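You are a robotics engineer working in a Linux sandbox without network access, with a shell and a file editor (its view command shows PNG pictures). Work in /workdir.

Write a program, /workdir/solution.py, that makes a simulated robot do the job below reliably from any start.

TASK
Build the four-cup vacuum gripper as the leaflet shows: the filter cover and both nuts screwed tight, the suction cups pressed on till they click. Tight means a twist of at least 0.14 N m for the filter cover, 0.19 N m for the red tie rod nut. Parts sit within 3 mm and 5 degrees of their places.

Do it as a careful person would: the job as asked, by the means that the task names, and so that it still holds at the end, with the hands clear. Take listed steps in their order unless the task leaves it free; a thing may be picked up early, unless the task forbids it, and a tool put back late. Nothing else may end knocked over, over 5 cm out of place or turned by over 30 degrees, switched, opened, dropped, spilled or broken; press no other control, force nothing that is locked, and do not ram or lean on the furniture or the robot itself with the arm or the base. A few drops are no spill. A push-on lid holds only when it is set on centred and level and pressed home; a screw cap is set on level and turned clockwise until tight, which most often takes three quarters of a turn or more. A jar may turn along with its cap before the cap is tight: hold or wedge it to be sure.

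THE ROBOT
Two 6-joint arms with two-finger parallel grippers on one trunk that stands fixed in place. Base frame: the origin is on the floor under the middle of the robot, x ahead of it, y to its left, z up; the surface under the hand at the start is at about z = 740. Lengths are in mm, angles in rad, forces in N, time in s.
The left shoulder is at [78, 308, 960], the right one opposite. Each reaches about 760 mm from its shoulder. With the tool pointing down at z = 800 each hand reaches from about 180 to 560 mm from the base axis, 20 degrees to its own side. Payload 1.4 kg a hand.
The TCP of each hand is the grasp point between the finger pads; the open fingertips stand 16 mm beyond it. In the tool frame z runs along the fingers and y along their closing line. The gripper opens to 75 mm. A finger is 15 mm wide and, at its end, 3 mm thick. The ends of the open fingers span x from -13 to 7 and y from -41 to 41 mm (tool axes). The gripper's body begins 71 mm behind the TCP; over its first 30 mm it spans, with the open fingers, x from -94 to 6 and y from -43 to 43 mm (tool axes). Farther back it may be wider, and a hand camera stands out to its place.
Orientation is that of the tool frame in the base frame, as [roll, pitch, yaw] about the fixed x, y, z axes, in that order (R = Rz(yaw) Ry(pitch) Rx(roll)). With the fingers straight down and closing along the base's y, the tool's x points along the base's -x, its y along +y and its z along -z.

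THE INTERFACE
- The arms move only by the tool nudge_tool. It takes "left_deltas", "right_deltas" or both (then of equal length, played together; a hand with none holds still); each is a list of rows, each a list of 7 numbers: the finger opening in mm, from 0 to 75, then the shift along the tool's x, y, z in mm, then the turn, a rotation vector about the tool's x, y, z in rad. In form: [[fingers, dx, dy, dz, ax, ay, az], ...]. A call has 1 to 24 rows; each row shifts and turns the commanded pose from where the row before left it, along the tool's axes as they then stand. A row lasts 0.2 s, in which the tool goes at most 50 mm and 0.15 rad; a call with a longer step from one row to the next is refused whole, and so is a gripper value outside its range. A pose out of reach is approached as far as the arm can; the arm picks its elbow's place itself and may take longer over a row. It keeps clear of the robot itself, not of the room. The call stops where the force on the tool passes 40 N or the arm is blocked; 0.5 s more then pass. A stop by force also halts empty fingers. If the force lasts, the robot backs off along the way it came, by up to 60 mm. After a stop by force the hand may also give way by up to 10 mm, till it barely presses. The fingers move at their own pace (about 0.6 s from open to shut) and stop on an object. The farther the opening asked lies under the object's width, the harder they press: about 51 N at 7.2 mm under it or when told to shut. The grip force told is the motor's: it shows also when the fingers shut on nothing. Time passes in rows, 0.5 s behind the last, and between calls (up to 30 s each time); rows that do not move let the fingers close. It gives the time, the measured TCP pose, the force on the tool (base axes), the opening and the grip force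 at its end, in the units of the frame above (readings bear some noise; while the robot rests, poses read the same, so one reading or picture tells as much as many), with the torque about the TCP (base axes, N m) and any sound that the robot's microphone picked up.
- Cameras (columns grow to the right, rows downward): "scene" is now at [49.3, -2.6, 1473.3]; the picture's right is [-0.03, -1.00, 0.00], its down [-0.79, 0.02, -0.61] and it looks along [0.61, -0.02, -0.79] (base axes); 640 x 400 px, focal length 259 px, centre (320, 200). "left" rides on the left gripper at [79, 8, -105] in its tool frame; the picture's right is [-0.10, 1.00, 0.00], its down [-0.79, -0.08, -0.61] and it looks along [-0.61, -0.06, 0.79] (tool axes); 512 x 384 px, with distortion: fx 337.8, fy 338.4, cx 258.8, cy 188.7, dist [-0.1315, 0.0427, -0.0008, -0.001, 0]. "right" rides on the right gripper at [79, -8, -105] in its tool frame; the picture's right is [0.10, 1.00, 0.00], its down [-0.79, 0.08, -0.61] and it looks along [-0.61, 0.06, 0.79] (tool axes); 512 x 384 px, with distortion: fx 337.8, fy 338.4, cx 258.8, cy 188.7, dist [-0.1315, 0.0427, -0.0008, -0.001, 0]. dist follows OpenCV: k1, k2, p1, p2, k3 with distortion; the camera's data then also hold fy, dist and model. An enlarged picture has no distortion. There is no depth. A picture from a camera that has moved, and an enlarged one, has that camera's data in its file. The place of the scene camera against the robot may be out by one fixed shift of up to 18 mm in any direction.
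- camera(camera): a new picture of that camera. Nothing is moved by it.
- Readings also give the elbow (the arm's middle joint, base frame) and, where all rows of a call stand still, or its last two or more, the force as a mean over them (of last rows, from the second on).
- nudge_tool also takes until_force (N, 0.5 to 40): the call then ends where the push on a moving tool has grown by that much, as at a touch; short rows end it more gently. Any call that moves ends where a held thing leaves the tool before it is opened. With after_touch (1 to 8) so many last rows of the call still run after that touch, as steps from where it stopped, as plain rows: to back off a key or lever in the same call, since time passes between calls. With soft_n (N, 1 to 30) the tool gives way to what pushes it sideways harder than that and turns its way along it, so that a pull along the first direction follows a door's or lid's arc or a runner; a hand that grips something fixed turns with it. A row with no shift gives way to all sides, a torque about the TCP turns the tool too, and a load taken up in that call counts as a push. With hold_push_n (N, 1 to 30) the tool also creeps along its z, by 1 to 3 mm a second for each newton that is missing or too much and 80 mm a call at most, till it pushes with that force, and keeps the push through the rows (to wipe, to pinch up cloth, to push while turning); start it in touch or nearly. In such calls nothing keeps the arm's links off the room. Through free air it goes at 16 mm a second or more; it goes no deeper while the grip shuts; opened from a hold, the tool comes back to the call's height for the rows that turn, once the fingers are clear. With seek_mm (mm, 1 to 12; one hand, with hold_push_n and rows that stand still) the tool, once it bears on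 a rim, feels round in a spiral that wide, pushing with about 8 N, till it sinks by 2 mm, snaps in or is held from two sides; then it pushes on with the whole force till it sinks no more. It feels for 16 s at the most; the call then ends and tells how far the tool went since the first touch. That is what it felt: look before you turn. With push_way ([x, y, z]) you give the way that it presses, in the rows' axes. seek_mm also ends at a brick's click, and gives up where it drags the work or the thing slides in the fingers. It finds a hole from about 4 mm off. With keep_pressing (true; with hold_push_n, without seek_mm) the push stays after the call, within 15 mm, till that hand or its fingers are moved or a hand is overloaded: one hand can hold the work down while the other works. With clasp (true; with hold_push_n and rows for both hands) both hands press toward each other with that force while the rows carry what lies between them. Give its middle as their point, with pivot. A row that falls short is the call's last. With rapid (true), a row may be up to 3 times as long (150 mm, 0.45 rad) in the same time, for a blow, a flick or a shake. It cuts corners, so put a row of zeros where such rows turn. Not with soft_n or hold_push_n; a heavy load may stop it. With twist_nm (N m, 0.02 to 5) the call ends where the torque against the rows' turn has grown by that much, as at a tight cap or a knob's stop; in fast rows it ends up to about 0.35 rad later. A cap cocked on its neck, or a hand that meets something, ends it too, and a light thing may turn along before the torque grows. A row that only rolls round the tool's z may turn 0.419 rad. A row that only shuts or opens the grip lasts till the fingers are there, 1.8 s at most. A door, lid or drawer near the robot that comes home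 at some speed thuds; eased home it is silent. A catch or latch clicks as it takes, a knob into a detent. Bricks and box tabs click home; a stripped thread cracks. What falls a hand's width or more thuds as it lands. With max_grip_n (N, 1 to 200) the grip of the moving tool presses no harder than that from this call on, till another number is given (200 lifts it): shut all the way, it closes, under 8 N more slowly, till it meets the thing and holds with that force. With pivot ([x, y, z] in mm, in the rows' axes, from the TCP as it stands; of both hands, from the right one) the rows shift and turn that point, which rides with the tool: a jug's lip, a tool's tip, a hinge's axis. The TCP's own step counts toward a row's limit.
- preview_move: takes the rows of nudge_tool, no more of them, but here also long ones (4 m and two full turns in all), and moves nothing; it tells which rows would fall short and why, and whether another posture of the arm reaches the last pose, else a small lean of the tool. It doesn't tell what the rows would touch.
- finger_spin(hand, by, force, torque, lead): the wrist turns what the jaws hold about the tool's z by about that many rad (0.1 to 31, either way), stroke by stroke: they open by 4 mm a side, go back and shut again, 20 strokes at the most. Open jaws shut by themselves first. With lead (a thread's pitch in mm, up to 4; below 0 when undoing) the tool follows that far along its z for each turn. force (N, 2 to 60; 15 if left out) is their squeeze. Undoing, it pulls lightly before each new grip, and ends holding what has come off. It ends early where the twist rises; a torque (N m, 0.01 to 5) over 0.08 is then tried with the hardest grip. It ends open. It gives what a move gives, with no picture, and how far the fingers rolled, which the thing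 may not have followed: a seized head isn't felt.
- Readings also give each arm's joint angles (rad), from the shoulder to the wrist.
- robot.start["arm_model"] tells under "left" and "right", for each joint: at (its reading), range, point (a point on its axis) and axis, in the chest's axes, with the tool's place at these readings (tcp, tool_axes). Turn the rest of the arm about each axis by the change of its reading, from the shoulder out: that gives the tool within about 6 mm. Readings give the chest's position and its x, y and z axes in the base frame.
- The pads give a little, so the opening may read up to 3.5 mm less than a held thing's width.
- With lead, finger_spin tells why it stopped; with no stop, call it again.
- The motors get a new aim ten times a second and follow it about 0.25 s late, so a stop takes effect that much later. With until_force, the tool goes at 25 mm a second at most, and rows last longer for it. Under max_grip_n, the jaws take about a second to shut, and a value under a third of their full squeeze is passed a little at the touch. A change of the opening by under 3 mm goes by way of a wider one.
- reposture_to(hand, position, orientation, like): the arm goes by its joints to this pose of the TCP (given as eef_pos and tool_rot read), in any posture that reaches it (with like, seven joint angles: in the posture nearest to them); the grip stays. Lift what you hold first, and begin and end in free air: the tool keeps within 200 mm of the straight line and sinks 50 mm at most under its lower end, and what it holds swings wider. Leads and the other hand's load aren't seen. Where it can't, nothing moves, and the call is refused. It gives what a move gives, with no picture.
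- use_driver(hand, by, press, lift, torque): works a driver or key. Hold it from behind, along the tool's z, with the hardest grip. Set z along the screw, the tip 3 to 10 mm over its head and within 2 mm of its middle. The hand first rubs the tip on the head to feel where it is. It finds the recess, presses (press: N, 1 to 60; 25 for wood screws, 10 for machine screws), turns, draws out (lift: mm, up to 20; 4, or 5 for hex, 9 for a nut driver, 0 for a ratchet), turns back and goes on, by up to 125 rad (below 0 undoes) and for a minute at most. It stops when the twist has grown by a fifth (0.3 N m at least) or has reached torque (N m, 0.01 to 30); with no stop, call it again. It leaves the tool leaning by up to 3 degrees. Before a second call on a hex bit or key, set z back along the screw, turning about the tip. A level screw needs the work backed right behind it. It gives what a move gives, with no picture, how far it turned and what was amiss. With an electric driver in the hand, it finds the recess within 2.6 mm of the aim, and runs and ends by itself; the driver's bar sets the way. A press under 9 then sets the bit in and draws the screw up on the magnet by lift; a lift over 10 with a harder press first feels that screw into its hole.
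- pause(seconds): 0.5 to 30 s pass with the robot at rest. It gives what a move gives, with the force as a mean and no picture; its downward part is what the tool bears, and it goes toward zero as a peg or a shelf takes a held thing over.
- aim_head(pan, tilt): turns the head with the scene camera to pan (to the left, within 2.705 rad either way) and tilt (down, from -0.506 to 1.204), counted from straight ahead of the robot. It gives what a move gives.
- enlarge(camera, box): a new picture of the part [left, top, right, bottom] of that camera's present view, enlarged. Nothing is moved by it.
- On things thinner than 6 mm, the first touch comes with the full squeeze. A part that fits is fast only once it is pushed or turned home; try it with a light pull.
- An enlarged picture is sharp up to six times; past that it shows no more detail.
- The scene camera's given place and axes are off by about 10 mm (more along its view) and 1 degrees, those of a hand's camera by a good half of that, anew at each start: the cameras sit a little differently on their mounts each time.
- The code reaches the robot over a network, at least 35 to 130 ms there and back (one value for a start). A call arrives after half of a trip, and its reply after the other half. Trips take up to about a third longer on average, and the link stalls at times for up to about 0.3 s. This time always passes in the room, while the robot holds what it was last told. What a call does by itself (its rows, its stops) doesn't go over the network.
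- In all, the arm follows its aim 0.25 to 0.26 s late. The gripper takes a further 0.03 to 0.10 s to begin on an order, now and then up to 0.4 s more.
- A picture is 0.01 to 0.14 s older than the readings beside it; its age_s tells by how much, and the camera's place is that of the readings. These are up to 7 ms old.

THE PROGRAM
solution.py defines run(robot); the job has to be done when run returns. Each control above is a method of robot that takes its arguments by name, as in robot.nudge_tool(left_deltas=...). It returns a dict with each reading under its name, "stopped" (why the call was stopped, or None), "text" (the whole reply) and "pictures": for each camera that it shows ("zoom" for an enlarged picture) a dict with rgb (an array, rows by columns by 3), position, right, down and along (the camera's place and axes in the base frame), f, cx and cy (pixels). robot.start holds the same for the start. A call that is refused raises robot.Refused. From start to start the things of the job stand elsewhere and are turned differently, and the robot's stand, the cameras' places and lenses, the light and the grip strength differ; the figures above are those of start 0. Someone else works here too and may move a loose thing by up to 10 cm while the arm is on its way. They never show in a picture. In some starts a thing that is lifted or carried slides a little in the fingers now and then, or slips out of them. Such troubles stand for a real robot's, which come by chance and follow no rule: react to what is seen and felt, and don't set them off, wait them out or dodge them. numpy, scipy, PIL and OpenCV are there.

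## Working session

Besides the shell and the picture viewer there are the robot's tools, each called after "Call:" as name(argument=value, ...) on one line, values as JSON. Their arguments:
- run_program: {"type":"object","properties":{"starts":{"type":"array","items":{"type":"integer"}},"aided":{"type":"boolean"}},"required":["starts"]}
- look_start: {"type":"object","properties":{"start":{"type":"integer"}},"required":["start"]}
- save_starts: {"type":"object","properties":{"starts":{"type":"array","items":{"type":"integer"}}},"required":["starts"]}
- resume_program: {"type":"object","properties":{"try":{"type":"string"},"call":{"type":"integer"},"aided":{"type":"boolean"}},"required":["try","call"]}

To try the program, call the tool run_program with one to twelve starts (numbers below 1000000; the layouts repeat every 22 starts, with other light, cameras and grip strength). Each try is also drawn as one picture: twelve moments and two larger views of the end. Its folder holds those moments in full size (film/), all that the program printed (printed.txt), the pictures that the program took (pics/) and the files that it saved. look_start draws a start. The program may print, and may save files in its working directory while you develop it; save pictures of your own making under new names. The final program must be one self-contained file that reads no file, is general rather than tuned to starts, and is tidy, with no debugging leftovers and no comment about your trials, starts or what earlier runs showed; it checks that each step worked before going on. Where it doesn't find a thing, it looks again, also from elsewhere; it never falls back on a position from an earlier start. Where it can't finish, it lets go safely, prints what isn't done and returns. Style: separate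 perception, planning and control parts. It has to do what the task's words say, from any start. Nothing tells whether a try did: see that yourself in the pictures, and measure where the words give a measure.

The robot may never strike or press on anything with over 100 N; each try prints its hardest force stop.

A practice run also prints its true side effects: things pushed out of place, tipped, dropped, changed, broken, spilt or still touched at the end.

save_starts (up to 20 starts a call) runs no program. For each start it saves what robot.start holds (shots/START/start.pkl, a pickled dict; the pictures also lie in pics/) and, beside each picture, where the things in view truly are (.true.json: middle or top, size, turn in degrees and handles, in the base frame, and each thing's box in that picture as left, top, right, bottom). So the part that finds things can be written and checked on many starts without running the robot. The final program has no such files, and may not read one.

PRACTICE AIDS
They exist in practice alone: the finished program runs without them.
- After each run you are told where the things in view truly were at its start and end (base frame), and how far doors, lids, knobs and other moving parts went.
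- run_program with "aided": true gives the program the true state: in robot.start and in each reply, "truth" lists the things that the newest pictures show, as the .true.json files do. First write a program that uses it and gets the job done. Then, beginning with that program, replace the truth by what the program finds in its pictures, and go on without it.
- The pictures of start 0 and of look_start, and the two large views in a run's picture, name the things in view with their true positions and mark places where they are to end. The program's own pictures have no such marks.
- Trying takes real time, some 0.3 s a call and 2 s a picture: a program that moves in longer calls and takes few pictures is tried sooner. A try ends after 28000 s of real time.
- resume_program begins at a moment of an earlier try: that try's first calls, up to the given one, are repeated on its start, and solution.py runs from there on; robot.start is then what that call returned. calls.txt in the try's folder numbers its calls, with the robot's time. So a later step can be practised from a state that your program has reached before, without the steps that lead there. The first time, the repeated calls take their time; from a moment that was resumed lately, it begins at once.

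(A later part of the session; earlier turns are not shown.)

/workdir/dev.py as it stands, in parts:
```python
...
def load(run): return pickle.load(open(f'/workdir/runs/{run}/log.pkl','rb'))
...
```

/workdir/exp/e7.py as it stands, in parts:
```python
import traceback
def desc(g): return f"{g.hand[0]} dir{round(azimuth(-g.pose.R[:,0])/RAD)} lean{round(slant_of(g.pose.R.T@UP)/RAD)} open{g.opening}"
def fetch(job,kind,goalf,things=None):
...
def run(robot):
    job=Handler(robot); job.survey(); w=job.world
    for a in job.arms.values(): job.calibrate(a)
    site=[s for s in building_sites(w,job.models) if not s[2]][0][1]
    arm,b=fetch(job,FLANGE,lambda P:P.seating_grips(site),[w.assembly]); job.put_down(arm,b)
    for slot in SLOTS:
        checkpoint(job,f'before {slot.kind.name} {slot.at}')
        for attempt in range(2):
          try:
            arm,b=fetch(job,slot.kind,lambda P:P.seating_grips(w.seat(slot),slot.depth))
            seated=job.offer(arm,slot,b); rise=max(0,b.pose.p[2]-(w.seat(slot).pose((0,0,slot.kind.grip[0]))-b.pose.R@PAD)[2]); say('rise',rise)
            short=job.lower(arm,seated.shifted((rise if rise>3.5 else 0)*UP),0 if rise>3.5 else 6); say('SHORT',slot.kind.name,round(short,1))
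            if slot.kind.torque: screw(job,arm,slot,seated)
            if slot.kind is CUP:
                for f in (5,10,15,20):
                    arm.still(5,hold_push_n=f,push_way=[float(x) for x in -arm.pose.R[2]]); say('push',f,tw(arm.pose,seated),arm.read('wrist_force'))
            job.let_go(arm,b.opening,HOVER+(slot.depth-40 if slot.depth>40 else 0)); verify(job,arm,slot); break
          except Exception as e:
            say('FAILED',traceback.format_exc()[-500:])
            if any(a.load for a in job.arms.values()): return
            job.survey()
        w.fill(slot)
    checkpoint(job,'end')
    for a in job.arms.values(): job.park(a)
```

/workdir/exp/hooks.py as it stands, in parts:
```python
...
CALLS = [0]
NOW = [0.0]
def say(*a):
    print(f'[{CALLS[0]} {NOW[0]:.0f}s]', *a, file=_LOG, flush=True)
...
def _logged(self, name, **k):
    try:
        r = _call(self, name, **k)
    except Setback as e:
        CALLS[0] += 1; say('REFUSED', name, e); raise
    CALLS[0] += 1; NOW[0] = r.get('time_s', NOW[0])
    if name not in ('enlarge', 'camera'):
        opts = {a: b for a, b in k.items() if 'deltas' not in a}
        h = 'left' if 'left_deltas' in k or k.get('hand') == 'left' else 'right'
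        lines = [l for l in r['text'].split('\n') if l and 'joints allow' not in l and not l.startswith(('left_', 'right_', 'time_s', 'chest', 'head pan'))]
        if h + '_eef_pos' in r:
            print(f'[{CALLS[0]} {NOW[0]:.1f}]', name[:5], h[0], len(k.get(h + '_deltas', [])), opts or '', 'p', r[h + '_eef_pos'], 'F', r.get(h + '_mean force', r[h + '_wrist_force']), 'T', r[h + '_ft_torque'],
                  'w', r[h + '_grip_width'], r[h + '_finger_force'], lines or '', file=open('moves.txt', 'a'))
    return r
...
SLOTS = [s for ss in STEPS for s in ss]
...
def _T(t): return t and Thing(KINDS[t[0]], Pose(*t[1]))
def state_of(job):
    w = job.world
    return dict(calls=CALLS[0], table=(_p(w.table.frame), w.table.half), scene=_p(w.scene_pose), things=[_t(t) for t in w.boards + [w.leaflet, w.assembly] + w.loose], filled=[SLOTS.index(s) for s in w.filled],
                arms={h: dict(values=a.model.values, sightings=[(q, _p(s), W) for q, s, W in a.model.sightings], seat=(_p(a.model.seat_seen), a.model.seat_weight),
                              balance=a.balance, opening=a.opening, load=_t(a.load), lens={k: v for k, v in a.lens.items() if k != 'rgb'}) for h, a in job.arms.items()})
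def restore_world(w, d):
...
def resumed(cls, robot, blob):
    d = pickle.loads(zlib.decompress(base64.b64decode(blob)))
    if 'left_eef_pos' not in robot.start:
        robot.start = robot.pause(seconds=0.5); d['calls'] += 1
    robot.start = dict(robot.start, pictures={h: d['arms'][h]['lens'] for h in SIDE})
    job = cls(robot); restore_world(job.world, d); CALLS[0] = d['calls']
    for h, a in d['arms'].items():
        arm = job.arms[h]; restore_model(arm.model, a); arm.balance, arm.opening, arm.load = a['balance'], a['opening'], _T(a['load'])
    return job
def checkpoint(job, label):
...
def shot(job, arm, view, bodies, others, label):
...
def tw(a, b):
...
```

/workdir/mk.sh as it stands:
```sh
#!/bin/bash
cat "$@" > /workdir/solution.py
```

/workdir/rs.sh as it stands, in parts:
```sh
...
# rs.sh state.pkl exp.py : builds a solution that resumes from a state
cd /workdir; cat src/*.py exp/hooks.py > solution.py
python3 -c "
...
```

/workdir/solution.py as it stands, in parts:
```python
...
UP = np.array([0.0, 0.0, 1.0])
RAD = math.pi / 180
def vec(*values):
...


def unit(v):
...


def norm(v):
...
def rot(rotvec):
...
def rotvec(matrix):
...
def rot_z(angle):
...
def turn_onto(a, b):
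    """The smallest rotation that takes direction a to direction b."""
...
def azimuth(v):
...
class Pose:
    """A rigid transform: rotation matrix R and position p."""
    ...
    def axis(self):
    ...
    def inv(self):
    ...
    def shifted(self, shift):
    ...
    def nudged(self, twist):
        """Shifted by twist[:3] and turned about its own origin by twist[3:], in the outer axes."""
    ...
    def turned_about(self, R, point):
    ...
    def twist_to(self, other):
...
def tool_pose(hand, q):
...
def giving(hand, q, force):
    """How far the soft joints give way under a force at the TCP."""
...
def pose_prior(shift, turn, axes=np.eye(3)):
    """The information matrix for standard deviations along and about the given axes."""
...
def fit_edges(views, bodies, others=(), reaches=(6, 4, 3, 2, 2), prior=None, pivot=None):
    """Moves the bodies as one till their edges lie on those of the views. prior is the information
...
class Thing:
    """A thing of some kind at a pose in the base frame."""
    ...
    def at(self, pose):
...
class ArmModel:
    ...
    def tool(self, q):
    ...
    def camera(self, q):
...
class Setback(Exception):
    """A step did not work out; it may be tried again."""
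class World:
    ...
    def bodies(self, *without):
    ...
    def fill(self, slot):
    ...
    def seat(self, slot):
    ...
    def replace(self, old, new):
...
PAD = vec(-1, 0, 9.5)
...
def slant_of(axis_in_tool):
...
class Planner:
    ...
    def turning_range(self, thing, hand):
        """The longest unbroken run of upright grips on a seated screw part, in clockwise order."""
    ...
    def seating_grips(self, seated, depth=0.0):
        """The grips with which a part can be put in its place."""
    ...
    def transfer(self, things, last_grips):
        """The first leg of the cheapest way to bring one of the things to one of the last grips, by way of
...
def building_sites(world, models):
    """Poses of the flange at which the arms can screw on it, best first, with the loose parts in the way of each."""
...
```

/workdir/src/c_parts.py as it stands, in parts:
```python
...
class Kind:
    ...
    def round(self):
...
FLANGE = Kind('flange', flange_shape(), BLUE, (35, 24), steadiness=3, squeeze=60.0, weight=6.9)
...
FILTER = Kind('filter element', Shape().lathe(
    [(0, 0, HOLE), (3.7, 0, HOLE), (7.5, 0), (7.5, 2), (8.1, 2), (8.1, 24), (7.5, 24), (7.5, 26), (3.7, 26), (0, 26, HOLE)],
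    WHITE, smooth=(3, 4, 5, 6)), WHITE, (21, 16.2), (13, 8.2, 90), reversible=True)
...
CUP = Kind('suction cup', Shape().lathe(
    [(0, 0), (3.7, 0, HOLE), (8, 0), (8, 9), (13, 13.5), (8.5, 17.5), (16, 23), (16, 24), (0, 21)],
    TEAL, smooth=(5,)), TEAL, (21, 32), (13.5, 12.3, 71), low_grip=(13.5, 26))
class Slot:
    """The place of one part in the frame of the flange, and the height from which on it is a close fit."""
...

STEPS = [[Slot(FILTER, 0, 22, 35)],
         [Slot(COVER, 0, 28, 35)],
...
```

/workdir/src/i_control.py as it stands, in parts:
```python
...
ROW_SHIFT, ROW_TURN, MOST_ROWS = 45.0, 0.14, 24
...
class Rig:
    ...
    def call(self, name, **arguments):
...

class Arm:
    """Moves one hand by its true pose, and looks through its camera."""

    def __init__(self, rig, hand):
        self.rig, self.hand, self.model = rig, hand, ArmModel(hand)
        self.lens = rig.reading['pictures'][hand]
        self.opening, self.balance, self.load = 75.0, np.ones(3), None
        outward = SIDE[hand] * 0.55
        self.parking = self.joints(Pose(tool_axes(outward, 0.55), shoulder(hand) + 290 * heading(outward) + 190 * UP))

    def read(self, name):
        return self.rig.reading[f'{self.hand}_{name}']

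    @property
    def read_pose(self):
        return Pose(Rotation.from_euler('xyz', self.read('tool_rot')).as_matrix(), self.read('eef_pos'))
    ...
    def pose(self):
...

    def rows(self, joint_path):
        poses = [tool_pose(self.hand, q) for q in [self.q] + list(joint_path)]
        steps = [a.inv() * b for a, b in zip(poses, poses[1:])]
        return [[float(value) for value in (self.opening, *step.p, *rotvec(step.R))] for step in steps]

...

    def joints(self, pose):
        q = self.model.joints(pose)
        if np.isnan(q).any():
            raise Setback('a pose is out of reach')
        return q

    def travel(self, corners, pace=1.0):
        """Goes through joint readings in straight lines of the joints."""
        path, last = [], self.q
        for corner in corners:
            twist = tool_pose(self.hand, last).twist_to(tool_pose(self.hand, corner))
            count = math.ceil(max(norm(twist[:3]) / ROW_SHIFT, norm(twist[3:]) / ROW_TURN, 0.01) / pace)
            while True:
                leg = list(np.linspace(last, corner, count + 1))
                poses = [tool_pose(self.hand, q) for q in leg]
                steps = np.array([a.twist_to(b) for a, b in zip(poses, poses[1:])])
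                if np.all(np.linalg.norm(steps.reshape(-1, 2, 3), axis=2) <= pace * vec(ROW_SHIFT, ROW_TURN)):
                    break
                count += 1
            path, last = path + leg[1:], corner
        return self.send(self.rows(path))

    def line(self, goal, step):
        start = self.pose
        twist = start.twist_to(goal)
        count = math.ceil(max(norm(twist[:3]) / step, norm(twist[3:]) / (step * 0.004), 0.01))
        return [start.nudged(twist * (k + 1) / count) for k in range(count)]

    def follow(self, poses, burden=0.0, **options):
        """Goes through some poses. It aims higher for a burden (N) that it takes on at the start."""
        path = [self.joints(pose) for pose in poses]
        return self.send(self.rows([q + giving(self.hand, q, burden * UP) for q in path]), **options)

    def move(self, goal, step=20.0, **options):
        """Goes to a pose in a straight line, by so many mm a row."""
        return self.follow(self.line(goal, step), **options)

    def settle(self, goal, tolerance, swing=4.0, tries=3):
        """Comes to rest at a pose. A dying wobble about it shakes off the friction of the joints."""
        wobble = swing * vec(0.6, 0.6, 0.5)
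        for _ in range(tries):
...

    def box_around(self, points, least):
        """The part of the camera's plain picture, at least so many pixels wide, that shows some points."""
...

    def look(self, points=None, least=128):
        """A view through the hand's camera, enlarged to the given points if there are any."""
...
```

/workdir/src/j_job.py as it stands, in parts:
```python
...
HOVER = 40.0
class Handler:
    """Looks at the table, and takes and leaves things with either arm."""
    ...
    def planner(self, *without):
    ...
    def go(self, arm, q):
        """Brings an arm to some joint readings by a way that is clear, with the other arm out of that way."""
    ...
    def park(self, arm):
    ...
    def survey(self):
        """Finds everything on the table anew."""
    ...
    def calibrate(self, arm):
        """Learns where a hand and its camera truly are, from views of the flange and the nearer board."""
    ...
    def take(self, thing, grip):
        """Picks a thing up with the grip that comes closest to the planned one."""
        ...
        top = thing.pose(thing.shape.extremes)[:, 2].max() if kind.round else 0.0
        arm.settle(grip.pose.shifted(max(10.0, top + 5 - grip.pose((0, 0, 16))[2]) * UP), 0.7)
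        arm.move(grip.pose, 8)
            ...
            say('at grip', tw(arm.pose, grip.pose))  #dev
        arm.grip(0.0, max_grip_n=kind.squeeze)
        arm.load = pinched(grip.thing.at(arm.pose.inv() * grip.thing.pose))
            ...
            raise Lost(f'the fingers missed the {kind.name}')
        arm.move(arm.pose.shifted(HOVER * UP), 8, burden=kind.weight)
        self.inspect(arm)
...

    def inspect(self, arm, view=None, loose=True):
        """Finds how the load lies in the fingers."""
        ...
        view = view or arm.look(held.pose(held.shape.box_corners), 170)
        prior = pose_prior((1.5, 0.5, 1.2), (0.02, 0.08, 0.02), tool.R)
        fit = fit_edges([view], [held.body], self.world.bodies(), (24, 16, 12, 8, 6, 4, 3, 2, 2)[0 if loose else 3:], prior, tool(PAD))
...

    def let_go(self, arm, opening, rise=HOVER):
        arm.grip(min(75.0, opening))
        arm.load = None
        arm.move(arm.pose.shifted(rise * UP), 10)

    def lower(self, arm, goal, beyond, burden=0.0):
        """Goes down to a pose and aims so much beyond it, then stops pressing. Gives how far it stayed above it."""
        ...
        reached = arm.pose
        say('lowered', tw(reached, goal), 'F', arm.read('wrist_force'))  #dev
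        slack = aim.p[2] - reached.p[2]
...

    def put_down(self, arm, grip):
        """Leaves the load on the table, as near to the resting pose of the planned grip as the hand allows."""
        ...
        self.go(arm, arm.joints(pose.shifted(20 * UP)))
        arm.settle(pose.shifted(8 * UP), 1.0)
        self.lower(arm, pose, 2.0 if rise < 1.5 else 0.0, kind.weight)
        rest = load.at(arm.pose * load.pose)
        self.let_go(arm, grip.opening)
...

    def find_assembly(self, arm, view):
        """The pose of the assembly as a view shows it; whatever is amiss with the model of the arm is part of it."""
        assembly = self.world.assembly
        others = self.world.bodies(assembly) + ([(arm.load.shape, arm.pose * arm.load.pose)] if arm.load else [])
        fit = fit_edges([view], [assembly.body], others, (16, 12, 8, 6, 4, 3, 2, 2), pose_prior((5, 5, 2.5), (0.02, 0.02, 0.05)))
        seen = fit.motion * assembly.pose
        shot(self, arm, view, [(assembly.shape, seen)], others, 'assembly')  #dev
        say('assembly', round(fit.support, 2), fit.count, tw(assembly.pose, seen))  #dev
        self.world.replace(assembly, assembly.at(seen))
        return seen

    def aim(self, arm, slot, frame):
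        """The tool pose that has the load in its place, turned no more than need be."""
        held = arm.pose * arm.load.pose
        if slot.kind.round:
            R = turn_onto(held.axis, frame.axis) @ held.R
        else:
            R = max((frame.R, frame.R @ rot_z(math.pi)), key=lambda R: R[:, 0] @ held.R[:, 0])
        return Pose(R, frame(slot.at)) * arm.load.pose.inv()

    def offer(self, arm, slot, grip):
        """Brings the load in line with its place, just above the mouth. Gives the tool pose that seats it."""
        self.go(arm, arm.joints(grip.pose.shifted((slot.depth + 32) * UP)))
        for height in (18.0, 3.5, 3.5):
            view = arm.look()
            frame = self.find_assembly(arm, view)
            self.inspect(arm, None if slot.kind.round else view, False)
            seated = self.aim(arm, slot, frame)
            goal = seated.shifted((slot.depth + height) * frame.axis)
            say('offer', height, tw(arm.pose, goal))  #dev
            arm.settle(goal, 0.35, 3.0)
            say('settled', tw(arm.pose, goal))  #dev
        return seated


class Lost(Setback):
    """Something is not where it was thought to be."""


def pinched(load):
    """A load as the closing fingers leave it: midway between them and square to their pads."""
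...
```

```bash
cd /workdir && python3 - <<'E'
import re
s=open('src/i_control.py').read()
s=s.replace('''class Arm:
    """Moves one hand by its true pose, and looks through its camera."""
''','''class Arm:
    """Moves one hand by its true pose, and looks through its camera.

    The joints are soft. `push` is the downward force that the hand is meant to put on what it touches, or
    minus the weight that it carries; the command leads the joints by as much as they give way under it.
    A move counts from where the arm is; one that goes `onward` counts from where the last one was aimed,
    so that whatever a touch has kept the arm from doing is taken back."""
''')
s=s.replace('''        self.opening, self.balance, self.load = 75.0, np.ones(3), None
''','''        self.opening, self.balance, self.load = 75.0, np.ones(3), None
        self.push, self.aim = 0.0, self.q
''')
a=s.index('    def rows(self'); b=s.index('    def box_around')
s=s[:a]+'''    def joints(self, pose):
        q = self.model.joints(pose)
        if np.isnan(q).any():
            raise Setback('a pose is out of reach')
        return q

    def send(self, rows, **options):
        """Plays rows till they end or the robot stops; gives the reason for the stop, or None."""
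        for first in range(0, len(rows), MOST_ROWS):
            reply = self.rig.call('nudge_tool', **{self.hand + '_deltas': rows[first:first + MOST_ROWS]}, **options)
            if reply['stopped']:
                self.push, self.aim = min(self.push, 0.0), self.q
                return reply['stopped']
        return None

    def grip(self, opening, **options):
        self.opening = opening
        self.send([[float(opening)] + [0.0] * 6], **options)

    def play(self, path, push=None, onward=False, **options):
        """Goes through joint readings, one a row, and on the first rows changes over to a new push."""
        change = 0.0 if push is None else push - self.push
        pushes = self.push + change * np.minimum(1, np.arange(len(path) + 1) / min(len(path), 1 + abs(change) // 3))
        poses = [tool_pose(self.hand, q + giving(self.hand, q, -force * UP))
                 for q, force in zip([self.aim if onward else self.q] + list(path), pushes)]
        steps = [a.inv() * b for a, b in zip(poses, poses[1:])]
        self.push, self.aim = pushes[-1], path[-1]
        return self.send([[float(value) for value in (self.opening, *step.p, *rotvec(step.R))] for step in steps], **options)

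    def travel(self, corners, pace=1.0):
        """Goes through joint readings in straight lines of the joints."""
        path, last = [], self.q
        for corner in corners:
            for count in itertools.count(1):
                leg = list(np.linspace(last, corner, count + 1))
                poses = [tool_pose(self.hand, q) for q in leg]
                steps = np.array([a.twist_to(b) for a, b in zip(poses, poses[1:])])
                if np.all(np.linalg.norm(steps.reshape(-1, 2, 3), axis=2) <= pace * vec(ROW_SHIFT, ROW_TURN)):
                    break
            path, last = path + leg[1:], corner
        return self.play(path)

    def move(self, goal, step=6.0, push=None, onward=False):
        """Goes to a pose in a straight line, by about so many mm a row, starting and ending gently."""
        start = self.model.tool(self.aim) if onward else self.pose
        twist, change = start.twist_to(goal), 0.0 if push is None else abs(push - self.push)
        count = math.ceil(max(norm(twist[:3]) / step, norm(twist[3:]) / (step * 0.005), change / 3, 3))
        shares = 0.5 - 0.5 * np.cos(np.r_[1:count + 1, count] * math.pi / count)
        return self.play([self.joints(start.nudged(twist * share)) for share in shares], push, onward)

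    def descend(self, goal, heights):
        """Comes down toward a pose by stages; each one corrects what the friction of the joints has left."""
        for height in heights:
            self.move(goal.shifted(height * UP))

    def press(self, push):
        self.move(self.model.tool(self.aim), push=push, onward=True)

    def relax(self):
        """Stops pressing on what the hand touches."""
        self.move(self.pose, push=0.0, onward=True)

'''+s[b:]
open('src/i_control.py','w').write(s)

s=open('src/j_job.py').read()
a=s.index('        arm.settle(grip.pose.shifted(max(10.0'); b=s.index('        arm.grip(0.0, max_grip_n')
s=s[:a]+'''        clear = max(6.0, top + 3 - grip.pose((0, 0, 16))[2])
        arm.descend(grip.pose, (clear + 6, clear, 0))
        say('at grip', tw(arm.pose, grip.pose))  #dev
'''+s[b:]
s=s.replace("arm.move(arm.pose.shifted(HOVER * UP), 8, burden=kind.weight)","arm.move(arm.pose.shifted(HOVER * UP), 7, -kind.weight)")
s=s.replace("prior = pose_prior((1.5, 0.5, 1.2), (0.02, 0.08, 0.02), tool.R)","prior = pose_prior((0.8, 0.4, 1.2), (0.01, 0.05, 0.01), tool.R)")
a=s.index('    def let_go'); b=s.index('    def put_down')
s=s[:a]+'''    def let_go(self, arm, opening, rise=HOVER):
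        arm.grip(min(75.0, opening))
        arm.load = None
        arm.move(arm.pose.shifted(rise * UP), 8, 0.0)

'''+s[b:]
s=s.replace('''        arm.settle(pose.shifted(8 * UP), 1.0)
        self.lower(arm, pose, 2.0 if rise < 1.5 else 0.0, kind.weight)
''','''        arm.descend(pose, (10, 4, -2 if rise < 1.5 else 0))
        say('lowered', tw(arm.pose, pose))  #dev
        arm.relax()
''')
a=s.index('    def find_assembly'); b=s.index('class Lost')
s=s[:a]+'''    def find_assembly(self, arm, view):
        """The pose of the assembly as a view shows it; whatever is amiss with the model of the arm is part of it."""
        assembly = self.world.assembly
        others = self.world.bodies(assembly) + ([(arm.load.shape, arm.pose * arm.load.pose)] if arm.load else [])
        fit = fit_edges([view], [assembly.body], others, (16, 12, 8, 6, 4, 3, 2, 2), pose_prior((3, 3, 0.8), (0.004, 0.004, 0.02)))
        seen = fit.motion * assembly.pose
        shot(self, arm, view, [(assembly.shape, seen)], others, 'assembly')  #dev
        say('assembly', round(fit.support, 2), fit.count, tw(assembly.pose, seen))  #dev
        self.world.replace(assembly, assembly.at(seen))
        return seen

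    def aim(self, arm, slot, frame, near):
        """The tool pose, turned no more than need be from a given one, that has the load in its place."""
        held = near * arm.load.pose
        if slot.kind.round:
            R = turn_onto(held.axis, frame.axis) @ held.R
        else:
            R = max((frame.R, frame.R @ rot_z(math.pi)), key=lambda R: R[:, 0] @ held.R[:, 0])
        return Pose(R, frame(slot.at)) * arm.load.pose.inv()

    def line_up(self, arm, slot, grip):
        """Brings the load over its place. Gives the tool pose that seats it."""
        mouth = grip.pose.shifted(slot.depth * UP)
        if slot.kind.round:
            self.go(arm, arm.joints(mouth.shifted(30 * UP)))
            seated = self.aim(arm, slot, self.find_assembly(arm, arm.look()), grip.pose)
            arm.move(seated.shifted((slot.depth + 14) * UP))
        else:
            asides = [mouth.shifted(mouth.R @ (50, side, 0) * (1, 1, 0) + 45 * UP) for side in (-55, 55)]
            self.go(arm, max((arm.model.joints(pose) for pose in asides), key=joint_slack))
        frame = self.find_assembly(arm, arm.look())
        self.inspect(arm)
        seated = self.aim(arm, slot, frame, grip.pose)
        if not slot.kind.round:
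            arm.move(seated.shifted((slot.depth + 25) * UP), 10)
        return seated

    def enter(self, arm, slot, seated, plunge):
        """Feels for the mouth of a place with light taps, first where it was seen and then around that."""
        mouth = seated.shifted(slot.depth * UP)
        along = unit(mouth.R[:, 0] * (1, 1, 0))
        for x, y in TAPS:
            goal = mouth.shifted(x * along + y * np.cross(UP, along))
            arm.descend(goal, (9, 5.5, 2.5))
            say('tap', x, y, 'before', tw(arm.pose, goal))  #dev
            arm.move(goal.shifted(-plunge * UP), 2)
            say('    after', tw(arm.pose, goal), arm.read('wrist_force'))  #dev
            if mouth.p[2] - arm.pose.p[2] > plunge - 2.5:
                return True
            arm.move(goal.shifted(15 * UP), onward=True)
        return False


TAPS = [(0, 0), (1.3, 0), (-1.3, 0), (0, 1.3), (0, -1.3), (2.6, 0), (-2.6, 0)]


'''+s[b:]
open('src/j_job.py','w').write(s)
s=open('src/c_parts.py').read()
s=s.replace("Slot(FILTER, 0, 22, 35)","Slot(FILTER, 0, 20, 35)")
open('src/c_parts.py','w').write(s)
s=open('exp/hooks.py').read()
s=s.replace("    if name not in ('enlarge', 'camera'):","    for t in r.get('truth', []) if name in ('enlarge', 'camera') else []: TRUTH.append((CALLS[0], t))\n    if name not in ('enlarge', 'camera'):")
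s=s.replace("NOW = [0.0]","NOW = [0.0]\nTRUTH = []")
s=s.replace("arm.balance, arm.opening, arm.load = a['balance'], a['opening'], _T(a['load'])","arm.balance, arm.opening, arm.load = a['balance'], a['opening'], _T(a['load']); arm.push = a.get('push', 0.0)")
s=s.replace("balance=a.balance, opening","push=a.push, balance=a.balance, opening")
s+='''def truth(*names):
    return [(t['name'][-7:], t['centre'], t['yaw'], t['tilt'], t['foot_top_z']) for c, t in TRUTH if c == CALLS[0] and any(n in t['name'] for n in names)]
'''
open('exp/hooks.py','w').write(s)
E
cat > exp/e9.py <<'E'

import traceback
def desc(g): return f"{g.hand[0]} dir{round(azimuth(-g.pose.R[:,0])/RAD)} lean{round(slant_of(g.pose.R.T@UP)/RAD)} open{g.opening}"
def fetch(job,kind,goalf,things=None):
    for leg in range(4):
        w=job.world; things=things or [t for t in w.loose if t.kind is kind]
        P=job.planner(*([] if kind.round else things)); goals=goalf(P); best=P.transfer(things,goals)
        if best is None: raise Setback('no plan')
        c,t,a,b=best; say('PLAN',kind.name,t.middle,desc(a),'>',desc(b),round(c,1),'final' if b in goals else 'stop')
        arm=job.take(t,a)
        if b in goals: return arm,b
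        things=[job.put_down(arm,b)]
def near(slot,w):
    p=w.seat(slot).middle; key=slot.kind.name.split()[-1] if slot.kind.round else slot.kind.name
    return [t for t in truth(key) if norm((vec(*t[1])-p)[:2])<30]+truth('flange')
def verify(job,arm,slot):
    w=job.world; frame=job.find_assembly(arm,arm.look()); t=Thing(slot.kind,frame*Pose(None,slot.at)); say('TRUE',near(slot,w))
    v=arm.look(t.pose(t.shape.box_corners),200); f=fit_edges([v],[t.body],[(w.assembly.shape,frame)],(32,24,16,12,8,6,4,3,2,2),pose_prior((.5,.5,6),(.02,.02,.01)))
    shot(job,arm,v,[(t.shape,f.motion*t.pose)],[(w.assembly.shape,frame)],'verify'); say('VERIFY',slot.kind.name,round(f.support,2),(frame.inv()*f.motion*t.pose).p,(f.motion*t.pose).axis)
def screw(job,arm,slot,seated):
    run=job.planner().turning_range(job.world.seat(slot),arm.hand); span=min(len(run)-1,10)*15*RAD; say('span',span/RAD)
    arm.relax(); axis=(seated*arm.load.pose); start=seated.shifted((arm.pose.p[2]-seated.p[2])*UP); total=0
    for stroke in range(14):
        arm.grip(0.0,max_grip_n=15.0); n=math.ceil(span/.08)
        arc=[arm.joints(start.turned_about(rot(-axis.axis*span*(k+1)/n),axis.p)) for k in range(n)]
        arm.play(arc+arc[-1:]*3,4.0,True); total+=span/RAD
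        T=arm.read('ft_torque'); arm.look()
        say('turn',total,'z',round((arm.pose*arm.load.pose).p[2]-740,2),tw(arm.pose,arm.model.tool(arm.aim)),'T',T,'F',arm.read('wrist_force'),arm.width,near(slot,job.world))
        arm.press(0.0); arm.grip(slot.kind.grip[1]+9)
        if T[2]>0.15: break
        arm.play(arc[::-1][1:]+[arm.joints(start)]*2,0.0,True)
def step(job,slot):
    w=job.world
    arm,b=fetch(job,slot.kind,lambda P:P.seating_grips(w.seat(slot),slot.depth))
    seated=job.line_up(arm,slot,b); rise=max(0,b.pose.p[2]-(w.seat(slot).pose((0,0,slot.kind.grip[0]))-b.pose.R@PAD)[2]); say('rise',rise)
    if slot.kind.torque or slot.kind is CUP:
        arm.descend(seated.shifted(slot.depth*UP),(9,5.5,2.5)); say('before',tw(arm.pose,seated)); arm.move(seated.shifted(-2*UP),2); say('after',tw(arm.pose,seated),arm.read('wrist_force'))
    else:
        if not job.enter(arm,slot,seated,5.0): raise Setback('no entry')
        arm.move(seated.shifted((rise if rise>3.5 else -4)*UP),5); say('SHORT',slot.kind.name,tw(arm.pose,seated),arm.read('wrist_force'))
    if slot.kind.torque: screw(job,arm,slot,seated)
    if slot.kind is CUP:
        arm.relax()
        for f in (3,6,9,12,15,18,22,26):
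            arm.press(f); say('push',f,tw(arm.pose,seated),arm.read('wrist_force'),[l for l in job.rig.reading['text'].split('\n') if 'click' in l or 'ound' in l])
            if 'click' in job.rig.reading['text']: break
        arm.press(0)
    arm.relax()
    job.let_go(arm,b.opening,HOVER+(slot.depth-40 if slot.depth>40 else 0)); verify(job,arm,slot)
def steps(job):
    w=job.world
    for slot in SLOTS[len(w.filled):]:
        checkpoint(job,f'before {slot.kind.name} {slot.at}')
        for attempt in range(2):
          try:
            step(job,slot); break
          except Exception as e:
            say('FAILED',traceback.format_exc()[-500:])
            if any(a.load for a in job.arms.values()): return
            job.survey()
        w.fill(slot)
    checkpoint(job,'end')
    for a in job.arms.values(): job.park(a)
def run(robot):
    job=Handler(robot); job.survey(); w=job.world
    for a in job.arms.values(): job.calibrate(a)
    site=[s for s in building_sites(w,job.models) if not s[2]][0][1]
    arm,b=fetch(job,FLANGE,lambda P:P.seating_grips(site),[w.assembly]); job.put_down(arm,b)
    steps(job)
E
./mk.sh src/*.py exp/hooks.py exp/e9.py; python3 -m py_compile solution.py && echo ok; grep -n "settle\|\.follow\|\.line(\|\.still" src/*.py
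```

```text
ok
src/c_parts.py:19:    steadiness   how far it may be tilted and still settle upright
src/j_job.py:166:        settled = Pose(turn_onto(rest.pose.axis, grip.thing.pose.axis) @ rest.pose.R, grip.thing.pose.p)
src/j_job.py:167:        return self.sight(arm, self.world.add(load.at(settled)))
```

Call:
run_program(starts=[5,7], aided=true)

```text
start 5: the program ran to its end; ended at 685 s after 397 calls; force stops 0; side effects: vg spring3 is still touched; picture: runs/016_start5/film.png
truly, at the start (base frame, mm): gripper flange middle [432.0, -20.0, 796.0], turned -89.0 degrees; filter element middle [293.0, 40.0, 753.0], turned -61.0 degrees; spacer tube middle [568.0, 65.0, 762.0], turned -19.0 degrees; spacer tube middle [267.0, -33.0, 762.0], turned 58.0 degrees; carrier bar middle [442.0, 370.0, 766.0], turned -5.0 degrees; keeper bar middle [351.0, 262.0, 752.0], turned -176.0 degrees; coil spring middle [499.0, -557.0, 750.0], turned 86.0 degrees; cup plunger middle [440.0, -349.0, 778.0], turned -173.0 degrees; coil spring middle [656.0, -362.0, 750.0], turned -56.0 degrees; cup plunger middle [361.0, -456.0, 778.0], turned 18.0 degrees; coil spring middle [530.0, -410.0, 758.0], turned -141.0 degrees; cup plunger middle [591.0, -122.0, 770.0], turned 58.0 degrees; coil spring middle [224.0, -428.0, 750.0], turned 102.0 degrees; cup plunger middle [632.0, -495.0, 770.0], turned 18.0 degrees; filter cover middle [326.0, 96.0, 752.0], turned 53.0 degrees; red tie rod nut middle [275.0, -291.0, 763.0], turned 76.0 degrees
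truly, at the end (base frame, mm): gripper flange middle [395.0, 43.0, 796.0], turned -91.0 degrees; filter element middle [395.0, 42.0, 773.0], turned -61.0 degrees; spacer tube middle [395.0, 122.0, 774.0], turned -19.0 degrees; spacer tube middle [394.0, -37.0, 774.0], turned -5.0 degrees; carrier bar middle [394.0, 43.0, 814.0], turned -91.0 degrees; keeper bar middle [351.0, 262.0, 752.0], turned -176.0 degrees; coil spring middle [499.0, -557.0, 750.0], turned 86.0 degrees; cup plunger middle [440.0, -349.0, 778.0], turned -173.0 degrees; cup plunger middle [361.0, -456.0, 778.0], turned 17.0 degrees; coil spring middle [394.0, 3.0, 816.0], turned -63.0 degrees; cup plunger middle [591.0, -122.0, 770.0], turned 58.0 degrees; coil spring middle [397.0, 79.0, 832.0], turned 12.0 degrees; cup plunger middle [632.0, -495.0, 770.0], turned 18.0 degrees; filter cover middle [395.0, 43.0, 780.0], turned -99.0 degrees; red tie rod nut middle [395.0, -181.0, 755.0], turned 77.0 degrees; suction cup middle [450.0, -183.0, 752.0], turned -9.0 degrees

start 7: the program ran to its end; ended at 952 s after 576 calls; force stops 0; side effects: vg plunger2 is still touched; picture: runs/016_start7/film.png
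truly, at the start (base frame, mm): gripper flange middle [446.0, 91.0, 796.0], turned 13.0 degrees; spacer tube middle [431.0, 485.0, 762.0], turned -79.0 degrees; spacer tube middle [598.0, 266.0, 770.0], turned -98.0 degrees; carrier bar middle [545.0, 406.0, 766.0], turned -178.0 degrees; keeper bar middle [485.0, 358.0, 752.0], turned 1.0 degrees; coil spring middle [338.0, -58.0, 750.0], turned 94.0 degrees; cup plunger middle [396.0, -126.0, 770.0], turned 75.0 degrees; coil spring middle [576.0, -419.0, 750.0], turned 40.0 degrees; cup plunger middle [421.0, -322.0, 778.0], turned -52.0 degrees; coil spring middle [365.0, -306.0, 758.0], turned -166.0 degrees; cup plunger middle [479.0, -95.0, 770.0], turned 10.0 degrees; coil spring middle [340.0, -97.0, 750.0], turned -173.0 degrees; cup plunger middle [595.0, -42.0, 770.0], turned 90.0 degrees; filter cover middle [550.0, -20.0, 752.0], turned 174.0 degrees; red tie rod nut middle [442.0, -45.0, 755.0], turned -142.0 degrees; red tie rod nut middle [642.0, -19.0, 755.0], turned 4.0 degrees
truly, at the end (base frame, mm): gripper flange middle [362.0, 118.0, 796.0], turned -109.0 degrees; spacer tube middle [388.0, 194.0, 774.0], turned 160.0 degrees; spacer tube middle [335.0, 43.0, 774.0], turned -127.0 degrees; carrier bar middle [362.0, 119.0, 814.0], turned 71.0 degrees; keeper bar middle [485.0, 359.0, 752.0], turned 1.0 degrees; coil spring middle [348.0, 81.0, 816.0], turned -102.0 degrees; cup plunger middle [374.0, 156.0, 823.0], turned -45.0 degrees; coil spring middle [322.0, 5.0, 816.0], turned 100.0 degrees; coil spring middle [401.0, 233.0, 816.0], turned 177.0 degrees; cup plunger middle [348.0, 82.0, 854.0], turned 40.0 degrees; coil spring middle [374.0, 156.0, 816.0], turned 51.0 degrees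; cup plunger middle [595.0, -42.0, 770.0], turned 90.0 degrees; filter cover middle [362.0, 118.0, 780.0], turned -106.0 degrees; red tie rod nut middle [442.0, -45.0, 755.0], turned -142.0 degrees; red tie rod nut middle [642.0, -19.0, 755.0], turned 4.0 degrees; suction cup middle [656.0, 103.0, 752.0], turned 107.0 degrees
```

```bash
cd /workdir && grep -v "load \|width\|sight \|assembly\|^  *\^\|File " runs/016_start5/log.txt | cut -c1-230 | sed 's/  */ /g'
```

```text
[69 122s] PLAN flange [446.74 -7.21 796. ] r dir136 lean0 open41 > r dir135 lean0 open41 0.0 final
[75 138s] at grip [-0.53 0.45 -0.32] [0. 0.1 0.1]
[78 141s] put down 1.0 -28.115911965763644
[82 149s] lowered [-0.03 -0.82 -1.29] [-0.2 -0. 0.2]
[86 153s] CHECKPOINT before filter element [ 0. 0. 20.]
[86 153s] PLAN filter element [307.03 51.48 753.02] l dir0 lean0 open33.2 > l dir0 lean0 open33.2 0.2 final
[93 169s] at grip [0.04 0.1 0.44] [0. 0. 0.1]
[101 177s] rise 2.0
[104 182s] tap 0 0 before [ 0.61 -0.41 -3.82] [ 0.1 -0.2 -0. ]
[105 184s] after [-0.68 0.94 0.08] [ 0.3 0.3 -0.2] [0.1, -0.1, 2.1]
[109 190s] tap 1.3 0 before [-0.07 0.38 -3.34] [0.1 0.5 0.1]
[110 191s] after [ 0.5 -0.26 4.27] [ 0.1 -0. -0.3] [0.1, 0.0, -0.8]
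[111 193s] SHORT filter element [ 1.15 0.99 -1.73] [ 0.1 -0.1 -0.2] [1.9, 0.0, 4.3]
[115 197s] TRUE [('element', [394.0, 39.0, 773.0], -60.0, 0, [760.0, 786.0]), (' flange', [394.0, 40.0, 796.0], -90.0, 0, [740.0, 852.0])]
[116 197s] VERIFY filter element 0.76 [-0.12 0.93 22.96] [-0.02 -0.01 1. ]
[116 197s] CHECKPOINT before filter cover [ 0. 0. 28.]
[116 197s] PLAN filter cover [339.26 107.16 751.78] l dir-135 lean0 open48.2 > l dir30 lean0 open48.2 0.0 final
[121 208s] at grip [-1.07 1.28 -0.92] [0.1 0. 0. ]
[130 222s] rise 0
[133 227s] before [ 0.54 -0.04 -9.63] [ 0.1 -0.2 -0. ]
[134 229s] after [ 0.83 0.65 -8.73] [ 0.1 -0.2 0.1] [-0.5, 1.0, 5.4]
[134 229s] span 75.0
[138 236s] turn 75.0 z 35.54 [ 1.27 -1.48 2.29] [-0.2 -0.4 -0.4] T [0.02, 0.02, -0.02] F [0.2, -0.1, 4.8] 31.3 [('r cover', [395.0, 40.0, 784.0], 145.0, 0, [772.0, 796.0]), (' flange', [395.0, 40.0, 796.0], -90.0, 0, [740.0, 852.
[144 248s] turn 150.0 z 32.34 [ 1.44 -1.79 5.5 ] [-0.4 -0.6 -0.6] T [-0.03, -0.04, 0.01] F [-2.3, 0.5, 2.9] 31.7 [('r cover', [395.0, 40.0, 784.0], 72.0, 0, [772.0, 795.0]), (' flange', [395.0, 40.0, 796.0], -90.0, 0, [740.0, 852
[150 261s] turn 225.0 z 30.86 [ 1.73 -2.19 6.98] [-0.6 -0.6 -0.4] T [-0.09, -0.04, -0.01] F [-0.4, -0.3, 2.3] 31.0 [('r cover', [395.0, 41.0, 783.0], -1.0, 0, [771.0, 795.0]), (' flange', [395.0, 41.0, 796.0], -90.0, 0, [740.0, 8
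[156 274s] turn 300.0 z 31.16 [ 1.53 -2.08 6.68] [-0.7 -0.6 -0.6] T [-0.03, -0.02, -0.01] F [-0.7, -0.1, 3.2] 31.7 [('r cover', [395.0, 41.0, 783.0], -75.0, 0, [771.0, 795.0]), (' flange', [395.0, 41.0, 796.0], -90.0, 0, [740.0, 
[162 286s] turn 375.0 z 32.18 [ 0.76 -2.09 5.67] [-0.7 -0.3 -0.7] T [0.14, -0.07, 0.03] F [1.1, -0.6, 4.5] 31.0 [('r cover', [395.0, 41.0, 783.0], -149.0, 0, [771.0, 794.0]), (' flange', [395.0, 41.0, 796.0], -90.0, 0, [740.0, 85
[168 299s] turn 450.0 z 30.28 [ 1.63 -2.48 7.57] [-0.8 -0.5 -0.5] T [-0.01, 0.02, 0.02] F [0.3, 0.7, 3.2] 31.7 [('r cover', [395.0, 41.0, 782.0], 137.0, 0, [771.0, 794.0]), (' flange', [395.0, 41.0, 796.0], -90.0, 0, [740.0, 852.
[174 312s] turn 525.0 z 30.38 [ 1.44 -2.79 7.47] [-0.8 -0.5 -0.8] T [0.04, -0.05, 0.04] F [-1.8, 0.9, 1.7] 31.0 [('r cover', [395.0, 42.0, 782.0], 62.0, 0, [770.0, 794.0]), (' flange', [395.0, 42.0, 796.0], -90.0, 0, [740.0, 852.
[180 325s] turn 600.0 z 29.79 [ 1.24 -2.3 8.06] [-0.9 -0.4 -0.9] T [0.05, -0.01, 0.06] F [0.6, -1.3, 4.3] 31.7 [('r cover', [395.0, 42.0, 782.0], -12.0, 0, [770.0, 794.0]), (' flange', [395.0, 42.0, 796.0], -91.0, 0, [740.0, 852
[186 338s] turn 675.0 z 28.99 [ 1.22 -2.89 8.87] [-1. -0.6 -0.6] T [0.04, -0.03, 0.03] F [-0.5, 0.6, 2.8] 31.3 [('r cover', [395.0, 42.0, 781.0], -87.0, 0, [770.0, 793.0]), (' flange', [395.0, 42.0, 796.0], -91.0, 0, [740.0, 852
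[192 351s] turn 750.0 z 28.09 [ 2.12 -3.99 9.77] [-1.1 -0.7 -0.9] T [-0.15, 0.0, 0.01] F [-1.6, 0.6, 2.9] 31.7 [('r cover', [395.0, 42.0, 781.0], -161.0, 0, [769.0, 793.0]), (' flange', [395.0, 42.0, 796.0], -91.0, 0, [740.0, 852
[198 364s] turn 825.0 z 29.19 [ 1.72 -3.58 8.67] [-1.2 -0.7 -0.8] T [0.02, -0.13, 0.03] F [-1.0, 1.0, 2.7] 31.3 [('r cover', [395.0, 42.0, 781.0], 124.0, 0, [769.0, 793.0]), (' flange', [395.0, 42.0, 796.0], -91.0, 0, [740.0, 852
[204 377s] turn 900.0 z 28.09 [ 1.42 -3.29 9.77] [-1.2 -0.6 -0.8] T [0.1, -0.08, -0.03] F [-1.4, -1.0, 1.9] 31.7 [('r cover', [395.0, 43.0, 781.0], 50.0, 0, [769.0, 792.0]), (' flange', [394.0, 43.0, 796.0], -91.0, 0, [740.0, 852
[210 389s] turn 975.0 z 28.61 [ 1.13 -3.29 9.25] [-1.1 -0.4 -0.7] T [0.02, -0.01, 0.06] F [-0.1, -0.3, 4.3] 31.3 [('r cover', [395.0, 43.0, 780.0], -25.0, 0, [769.0, 792.0]), (' flange', [394.0, 43.0, 796.0], -91.0, 0, [740.0, 85
[216 402s] turn 1050.0 z 27.59 [ 1.43 -3.31 10.27] [-1. -0.6 -1.1] T [0.03, 0.04, 0.0] F [0.5, -0.1, 3.6] 31.7 [('r cover', [394.0, 43.0, 780.0], -99.0, 0, [768.0, 792.0]), (' flange', [394.0, 43.0, 796.0], -91.0, 0, [740.0, 852.
[223 413s] TRUE [('r cover', [394.0, 43.0, 780.0], -99.0, 0, [768.0, 792.0]), (' flange', [394.0, 43.0, 796.0], -91.0, 0, [740.0, 852.0])]
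[224 413s] VERIFY filter cover 0.41 [ 0.59 1.35 30.02] [-0. -0.01 1. ]
[224 413s] CHECKPOINT before spacer [-80. 0. 12.]
[224 413s] PLAN spacer [281.56 -22.42 761.99] r dir0 lean0 open38.6 > r dir-60 lean0 open38.6 0.2 final
[230 426s] at grip [-0.66 0.43 0.3 ] [ 0. -0.3 0.1]
[238 436s] rise 4.5
[241 440s] tap 0 0 before [ 0.24 -0.89 -2.76] [ 0. 0. -0.]
[242 442s] after [ 0.13 -0.15 3.77] [-0.2 0. 0.1] [0.0, -0.3, 0.1]
[243 446s] SHORT spacer [-0.01 -0.95 -7.11] [-0.5 -0.1 0.1] [0.3, -0.5, 0.0]
[247 452s] TRUE [('er tube', [394.0, -37.0, 774.0], -5.0, 0, [752.0, 796.0]), (' flange', [395.0, 43.0, 796.0], -91.0, 0, [740.0, 852.0])]
[248 452s] VERIFY spacer 0.64 [-78.89 -0.77 11.97] [ 0.01 -0.01 1. ]
[248 452s] CHECKPOINT before spacer [80. 0. 12.]
[248 452s] PLAN spacer [582.79 78.92 762.01] l dir0 lean30 open38.6 > l dir0 lean30 open38.6 1.3 final
[254 466s] at grip [0.55 0.66 0.96] [-0.2 -0.3 -0.1]
[262 475s] rise 4.507386859688154
[265 480s] tap 0 0 before [-0.2 0.17 -3.02] [-0.2 -0.4 0.2]
[266 482s] after [-0.57 1.41 3.98] [-0.1 0.8 -0.3] [-0.8, 0.6, 0.0]
[267 486s] SHORT spacer [-1.85 -0.06 -5.62] [ 0. 0.1 -0.4] [0.7, -0.1, -0.5]
[271 492s] TRUE [('er tube', [395.0, 122.0, 774.0], -19.0, 0, [752.0, 796.0]), (' flange', [394.0, 43.0, 796.0], -91.0, 0, [740.0, 852.0])]
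[272 492s] VERIFY spacer 0.67 [79.46 -0.32 13.24] [-0. 0. 1.]
[272 492s] CHECKPOINT before carrier bar [ 0. 0. 56.]
[272 492s] PLAN carrier bar [453.42 382.7 765.96] l dir-5 lean6 open49 > l dir-89 lean6 open49 0.2 final
[277 501s] at grip [ 0.11 0.28 -1.47] [-0.3 -0.1 -0.2]
[284 512s] rise 0
[287 516s] tap 0 0 before [ 0.23 0.26 -0.71] [ 0. -0. -0.1]
[288 518s] after [0.03 0.11 3.67] [ 0.1 0.2 -0.1] [0.7, 1.0, -1.6]
[289 521s] SHORT carrier bar [-0.11 0.54 1.7 ] [0.2 0.1 0.3] [-0.9, -0.2, 0.7]
[293 526s] TRUE [('ier bar', [394.0, 43.0, 814.0], -91.0, 0, [796.0, 832.0]), (' flange', [394.0, 43.0, 796.0], -91.0, 0, [740.0, 852.0])]
[294 526s] VERIFY carrier bar 0.79 [ 0.09 0.08 54.42] [ 0. -0. 1.]
[294 526s] CHECKPOINT before spring [-40. 0. 68.]
[294 526s] PLAN spring [ 548.87 -398.14 757.89] r dir45 lean0 open34.4 > r dir120 lean0 open34.4 0.0 final
[300 539s] at grip [ 1.57 -0.2 3.14] [-0. -0.3 0.1]
[308 550s] rise 0
[311 555s] tap 0 0 before [ 0.23 0.44 -3.32] [ 0.2 0.1 -0.1]
[312 556s] after [-1.13 -1.08 0.61] [-0.3 0.2 0.1] [0.2, 0.6, 2.0]
[316 562s] tap 1.3 0 before [ 0.34 -0.08 -4.04] [-0.2 0.2 0.1]
[317 564s] after [-0.77 -0.72 1.1 ] [-0.3 0.3 0. ] [0.6, 0.5, 0.3]
[321 570s] tap -1.3 0 before [-0.75 -0.58 -5.03] [-0.5 0.3 -0.2]
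[322 572s] after [-0.52 -0.53 1.09] [-0.2 0.3 0.3] [-1.3, 0.1, 0.6]
[326 578s] tap 0 1.3 before [-0.83 -1.11 -5.64] [-0.5 0.3 0. ]
[327 580s] after [-0.41 -0.74 1.18] [-0.2 0.1 0.1] [0.1, 1.2, 2.2]
[331 586s] tap 0 -1.3 before [-0.65 -0.28 -4.51] [-0.2 0.3 -0. ]
[332 587s] after [-0.96 -0.79 0.66] [-0.5 0.4 -0.1] [-0.1, -0.8, 0.2]
[336 593s] tap 2.6 0 before [-0.39 0.14 -2.81] [-0. -0.1 0.1]
[337 595s] after [ 0.07 -0.28 1.32] [-0.1 0. -0. ] [0.2, 0.2, 3.2]
[341 601s] tap -2.6 0 before [ 0.71 -0.4 -3.19] [-0.2 0.3 -0.1]
[342 602s] after [0.06 0.3 2.88] [ 0.1 -0. 0.3] [0.2, -0.2, 0.2]
[343 604s] SHORT spring [ 0.05 -0.59 2.82] [0. 0.1 0.1] [0.9, 0.9, 3.2]
[347 608s] TRUE [(' spring', [394.0, 3.0, 816.0], -63.0, 0, [806.0, 826.0]), (' flange', [395.0, 43.0, 796.0], -91.0, 0, [740.0, 852.0])]
[348 608s] VERIFY spring 0.72 [-40.26 0.15 67.67] [ 0.01 -0.01 1. ]
[348 608s] CHECKPOINT before spring [40. 0. 68.]
[348 608s] PLAN spring [ 241.7 -418.66 749.9 ] r dir30 lean-6 open34.4 > r dir-60 lean-6 open34.4 0.1 final
[353 618s] at grip [ 1.61 -0.12 0.72] [-0.1 -0.3 0.1]
[362 631s] rise 0
[365 636s] tap 0 0 before [-1.23 -0.52 -3.44] [-0.1 0.3 -0.2]
[366 638s] after [-1.02 -0.49 -2.32] [-0.5 0.6 0.2] [1.1, 0.3, 4.5]
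[370 644s] tap 1.3 0 before [-0.51 1.41 -3.4 ] [ 0.1 -0.1 0.2]
[371 645s] after [-0.91 -1.74 -2.68] [-0.2 0.3 -0.2] [-0.2, -0.4, 2.1]
[375 651s] tap -1.3 0 before [ 0.03 -0.19 -5.47] [-0.2 0.1 -0.1]
[376 653s] after [-1.86 -1.47 -2.3 ] [-0.4 0.4 0. ] [-0.1, -1.5, 2.3]
[380 659s] tap 0 1.3 before [-0.37 -0.46 -4.61] [-0.3 0.2 -0.1]
[381 661s] after [-0.38 -1.52 -2.02] [-0.6 0.3 -0.1] [1.5, -1.3, 4.6]
[385 667s] tap 0 -1.3 before [-0.32 -0.47 -2.66] [-0.1 0. 0.1]
[386 668s] after [-0.51 -0.57 -2.23] [-0.2 0.1 0.1] [2.0, 0.3, 3.7]
[390 674s] tap 2.6 0 before [ 0.11 -0.06 -1.48] [-0. 0.2 -0. ]
[391 676s] after [ 0.19 -0.21 2.45] [-0.2 0.3 -0. ] [0.1, 0.4, -0.5]
[395 682s] tap -2.6 0 before [-0.61 -0.63 -4.05] [ 0.1 0.1 -0.2]
[396 683s] after [-0.9 -1.02 -2.32] [-0.5 0.4 -0.2] [1.8, -0.2, 3.1]
[397 685s] FAILED Traceback (most recent call last):
 step(job,slot); break
 ~~~~^^^^^^^^^^
 if not job.enter(arm,slot,seated,5.0): raise Setback('no entry')
<run_path>.Setback: no entry
```

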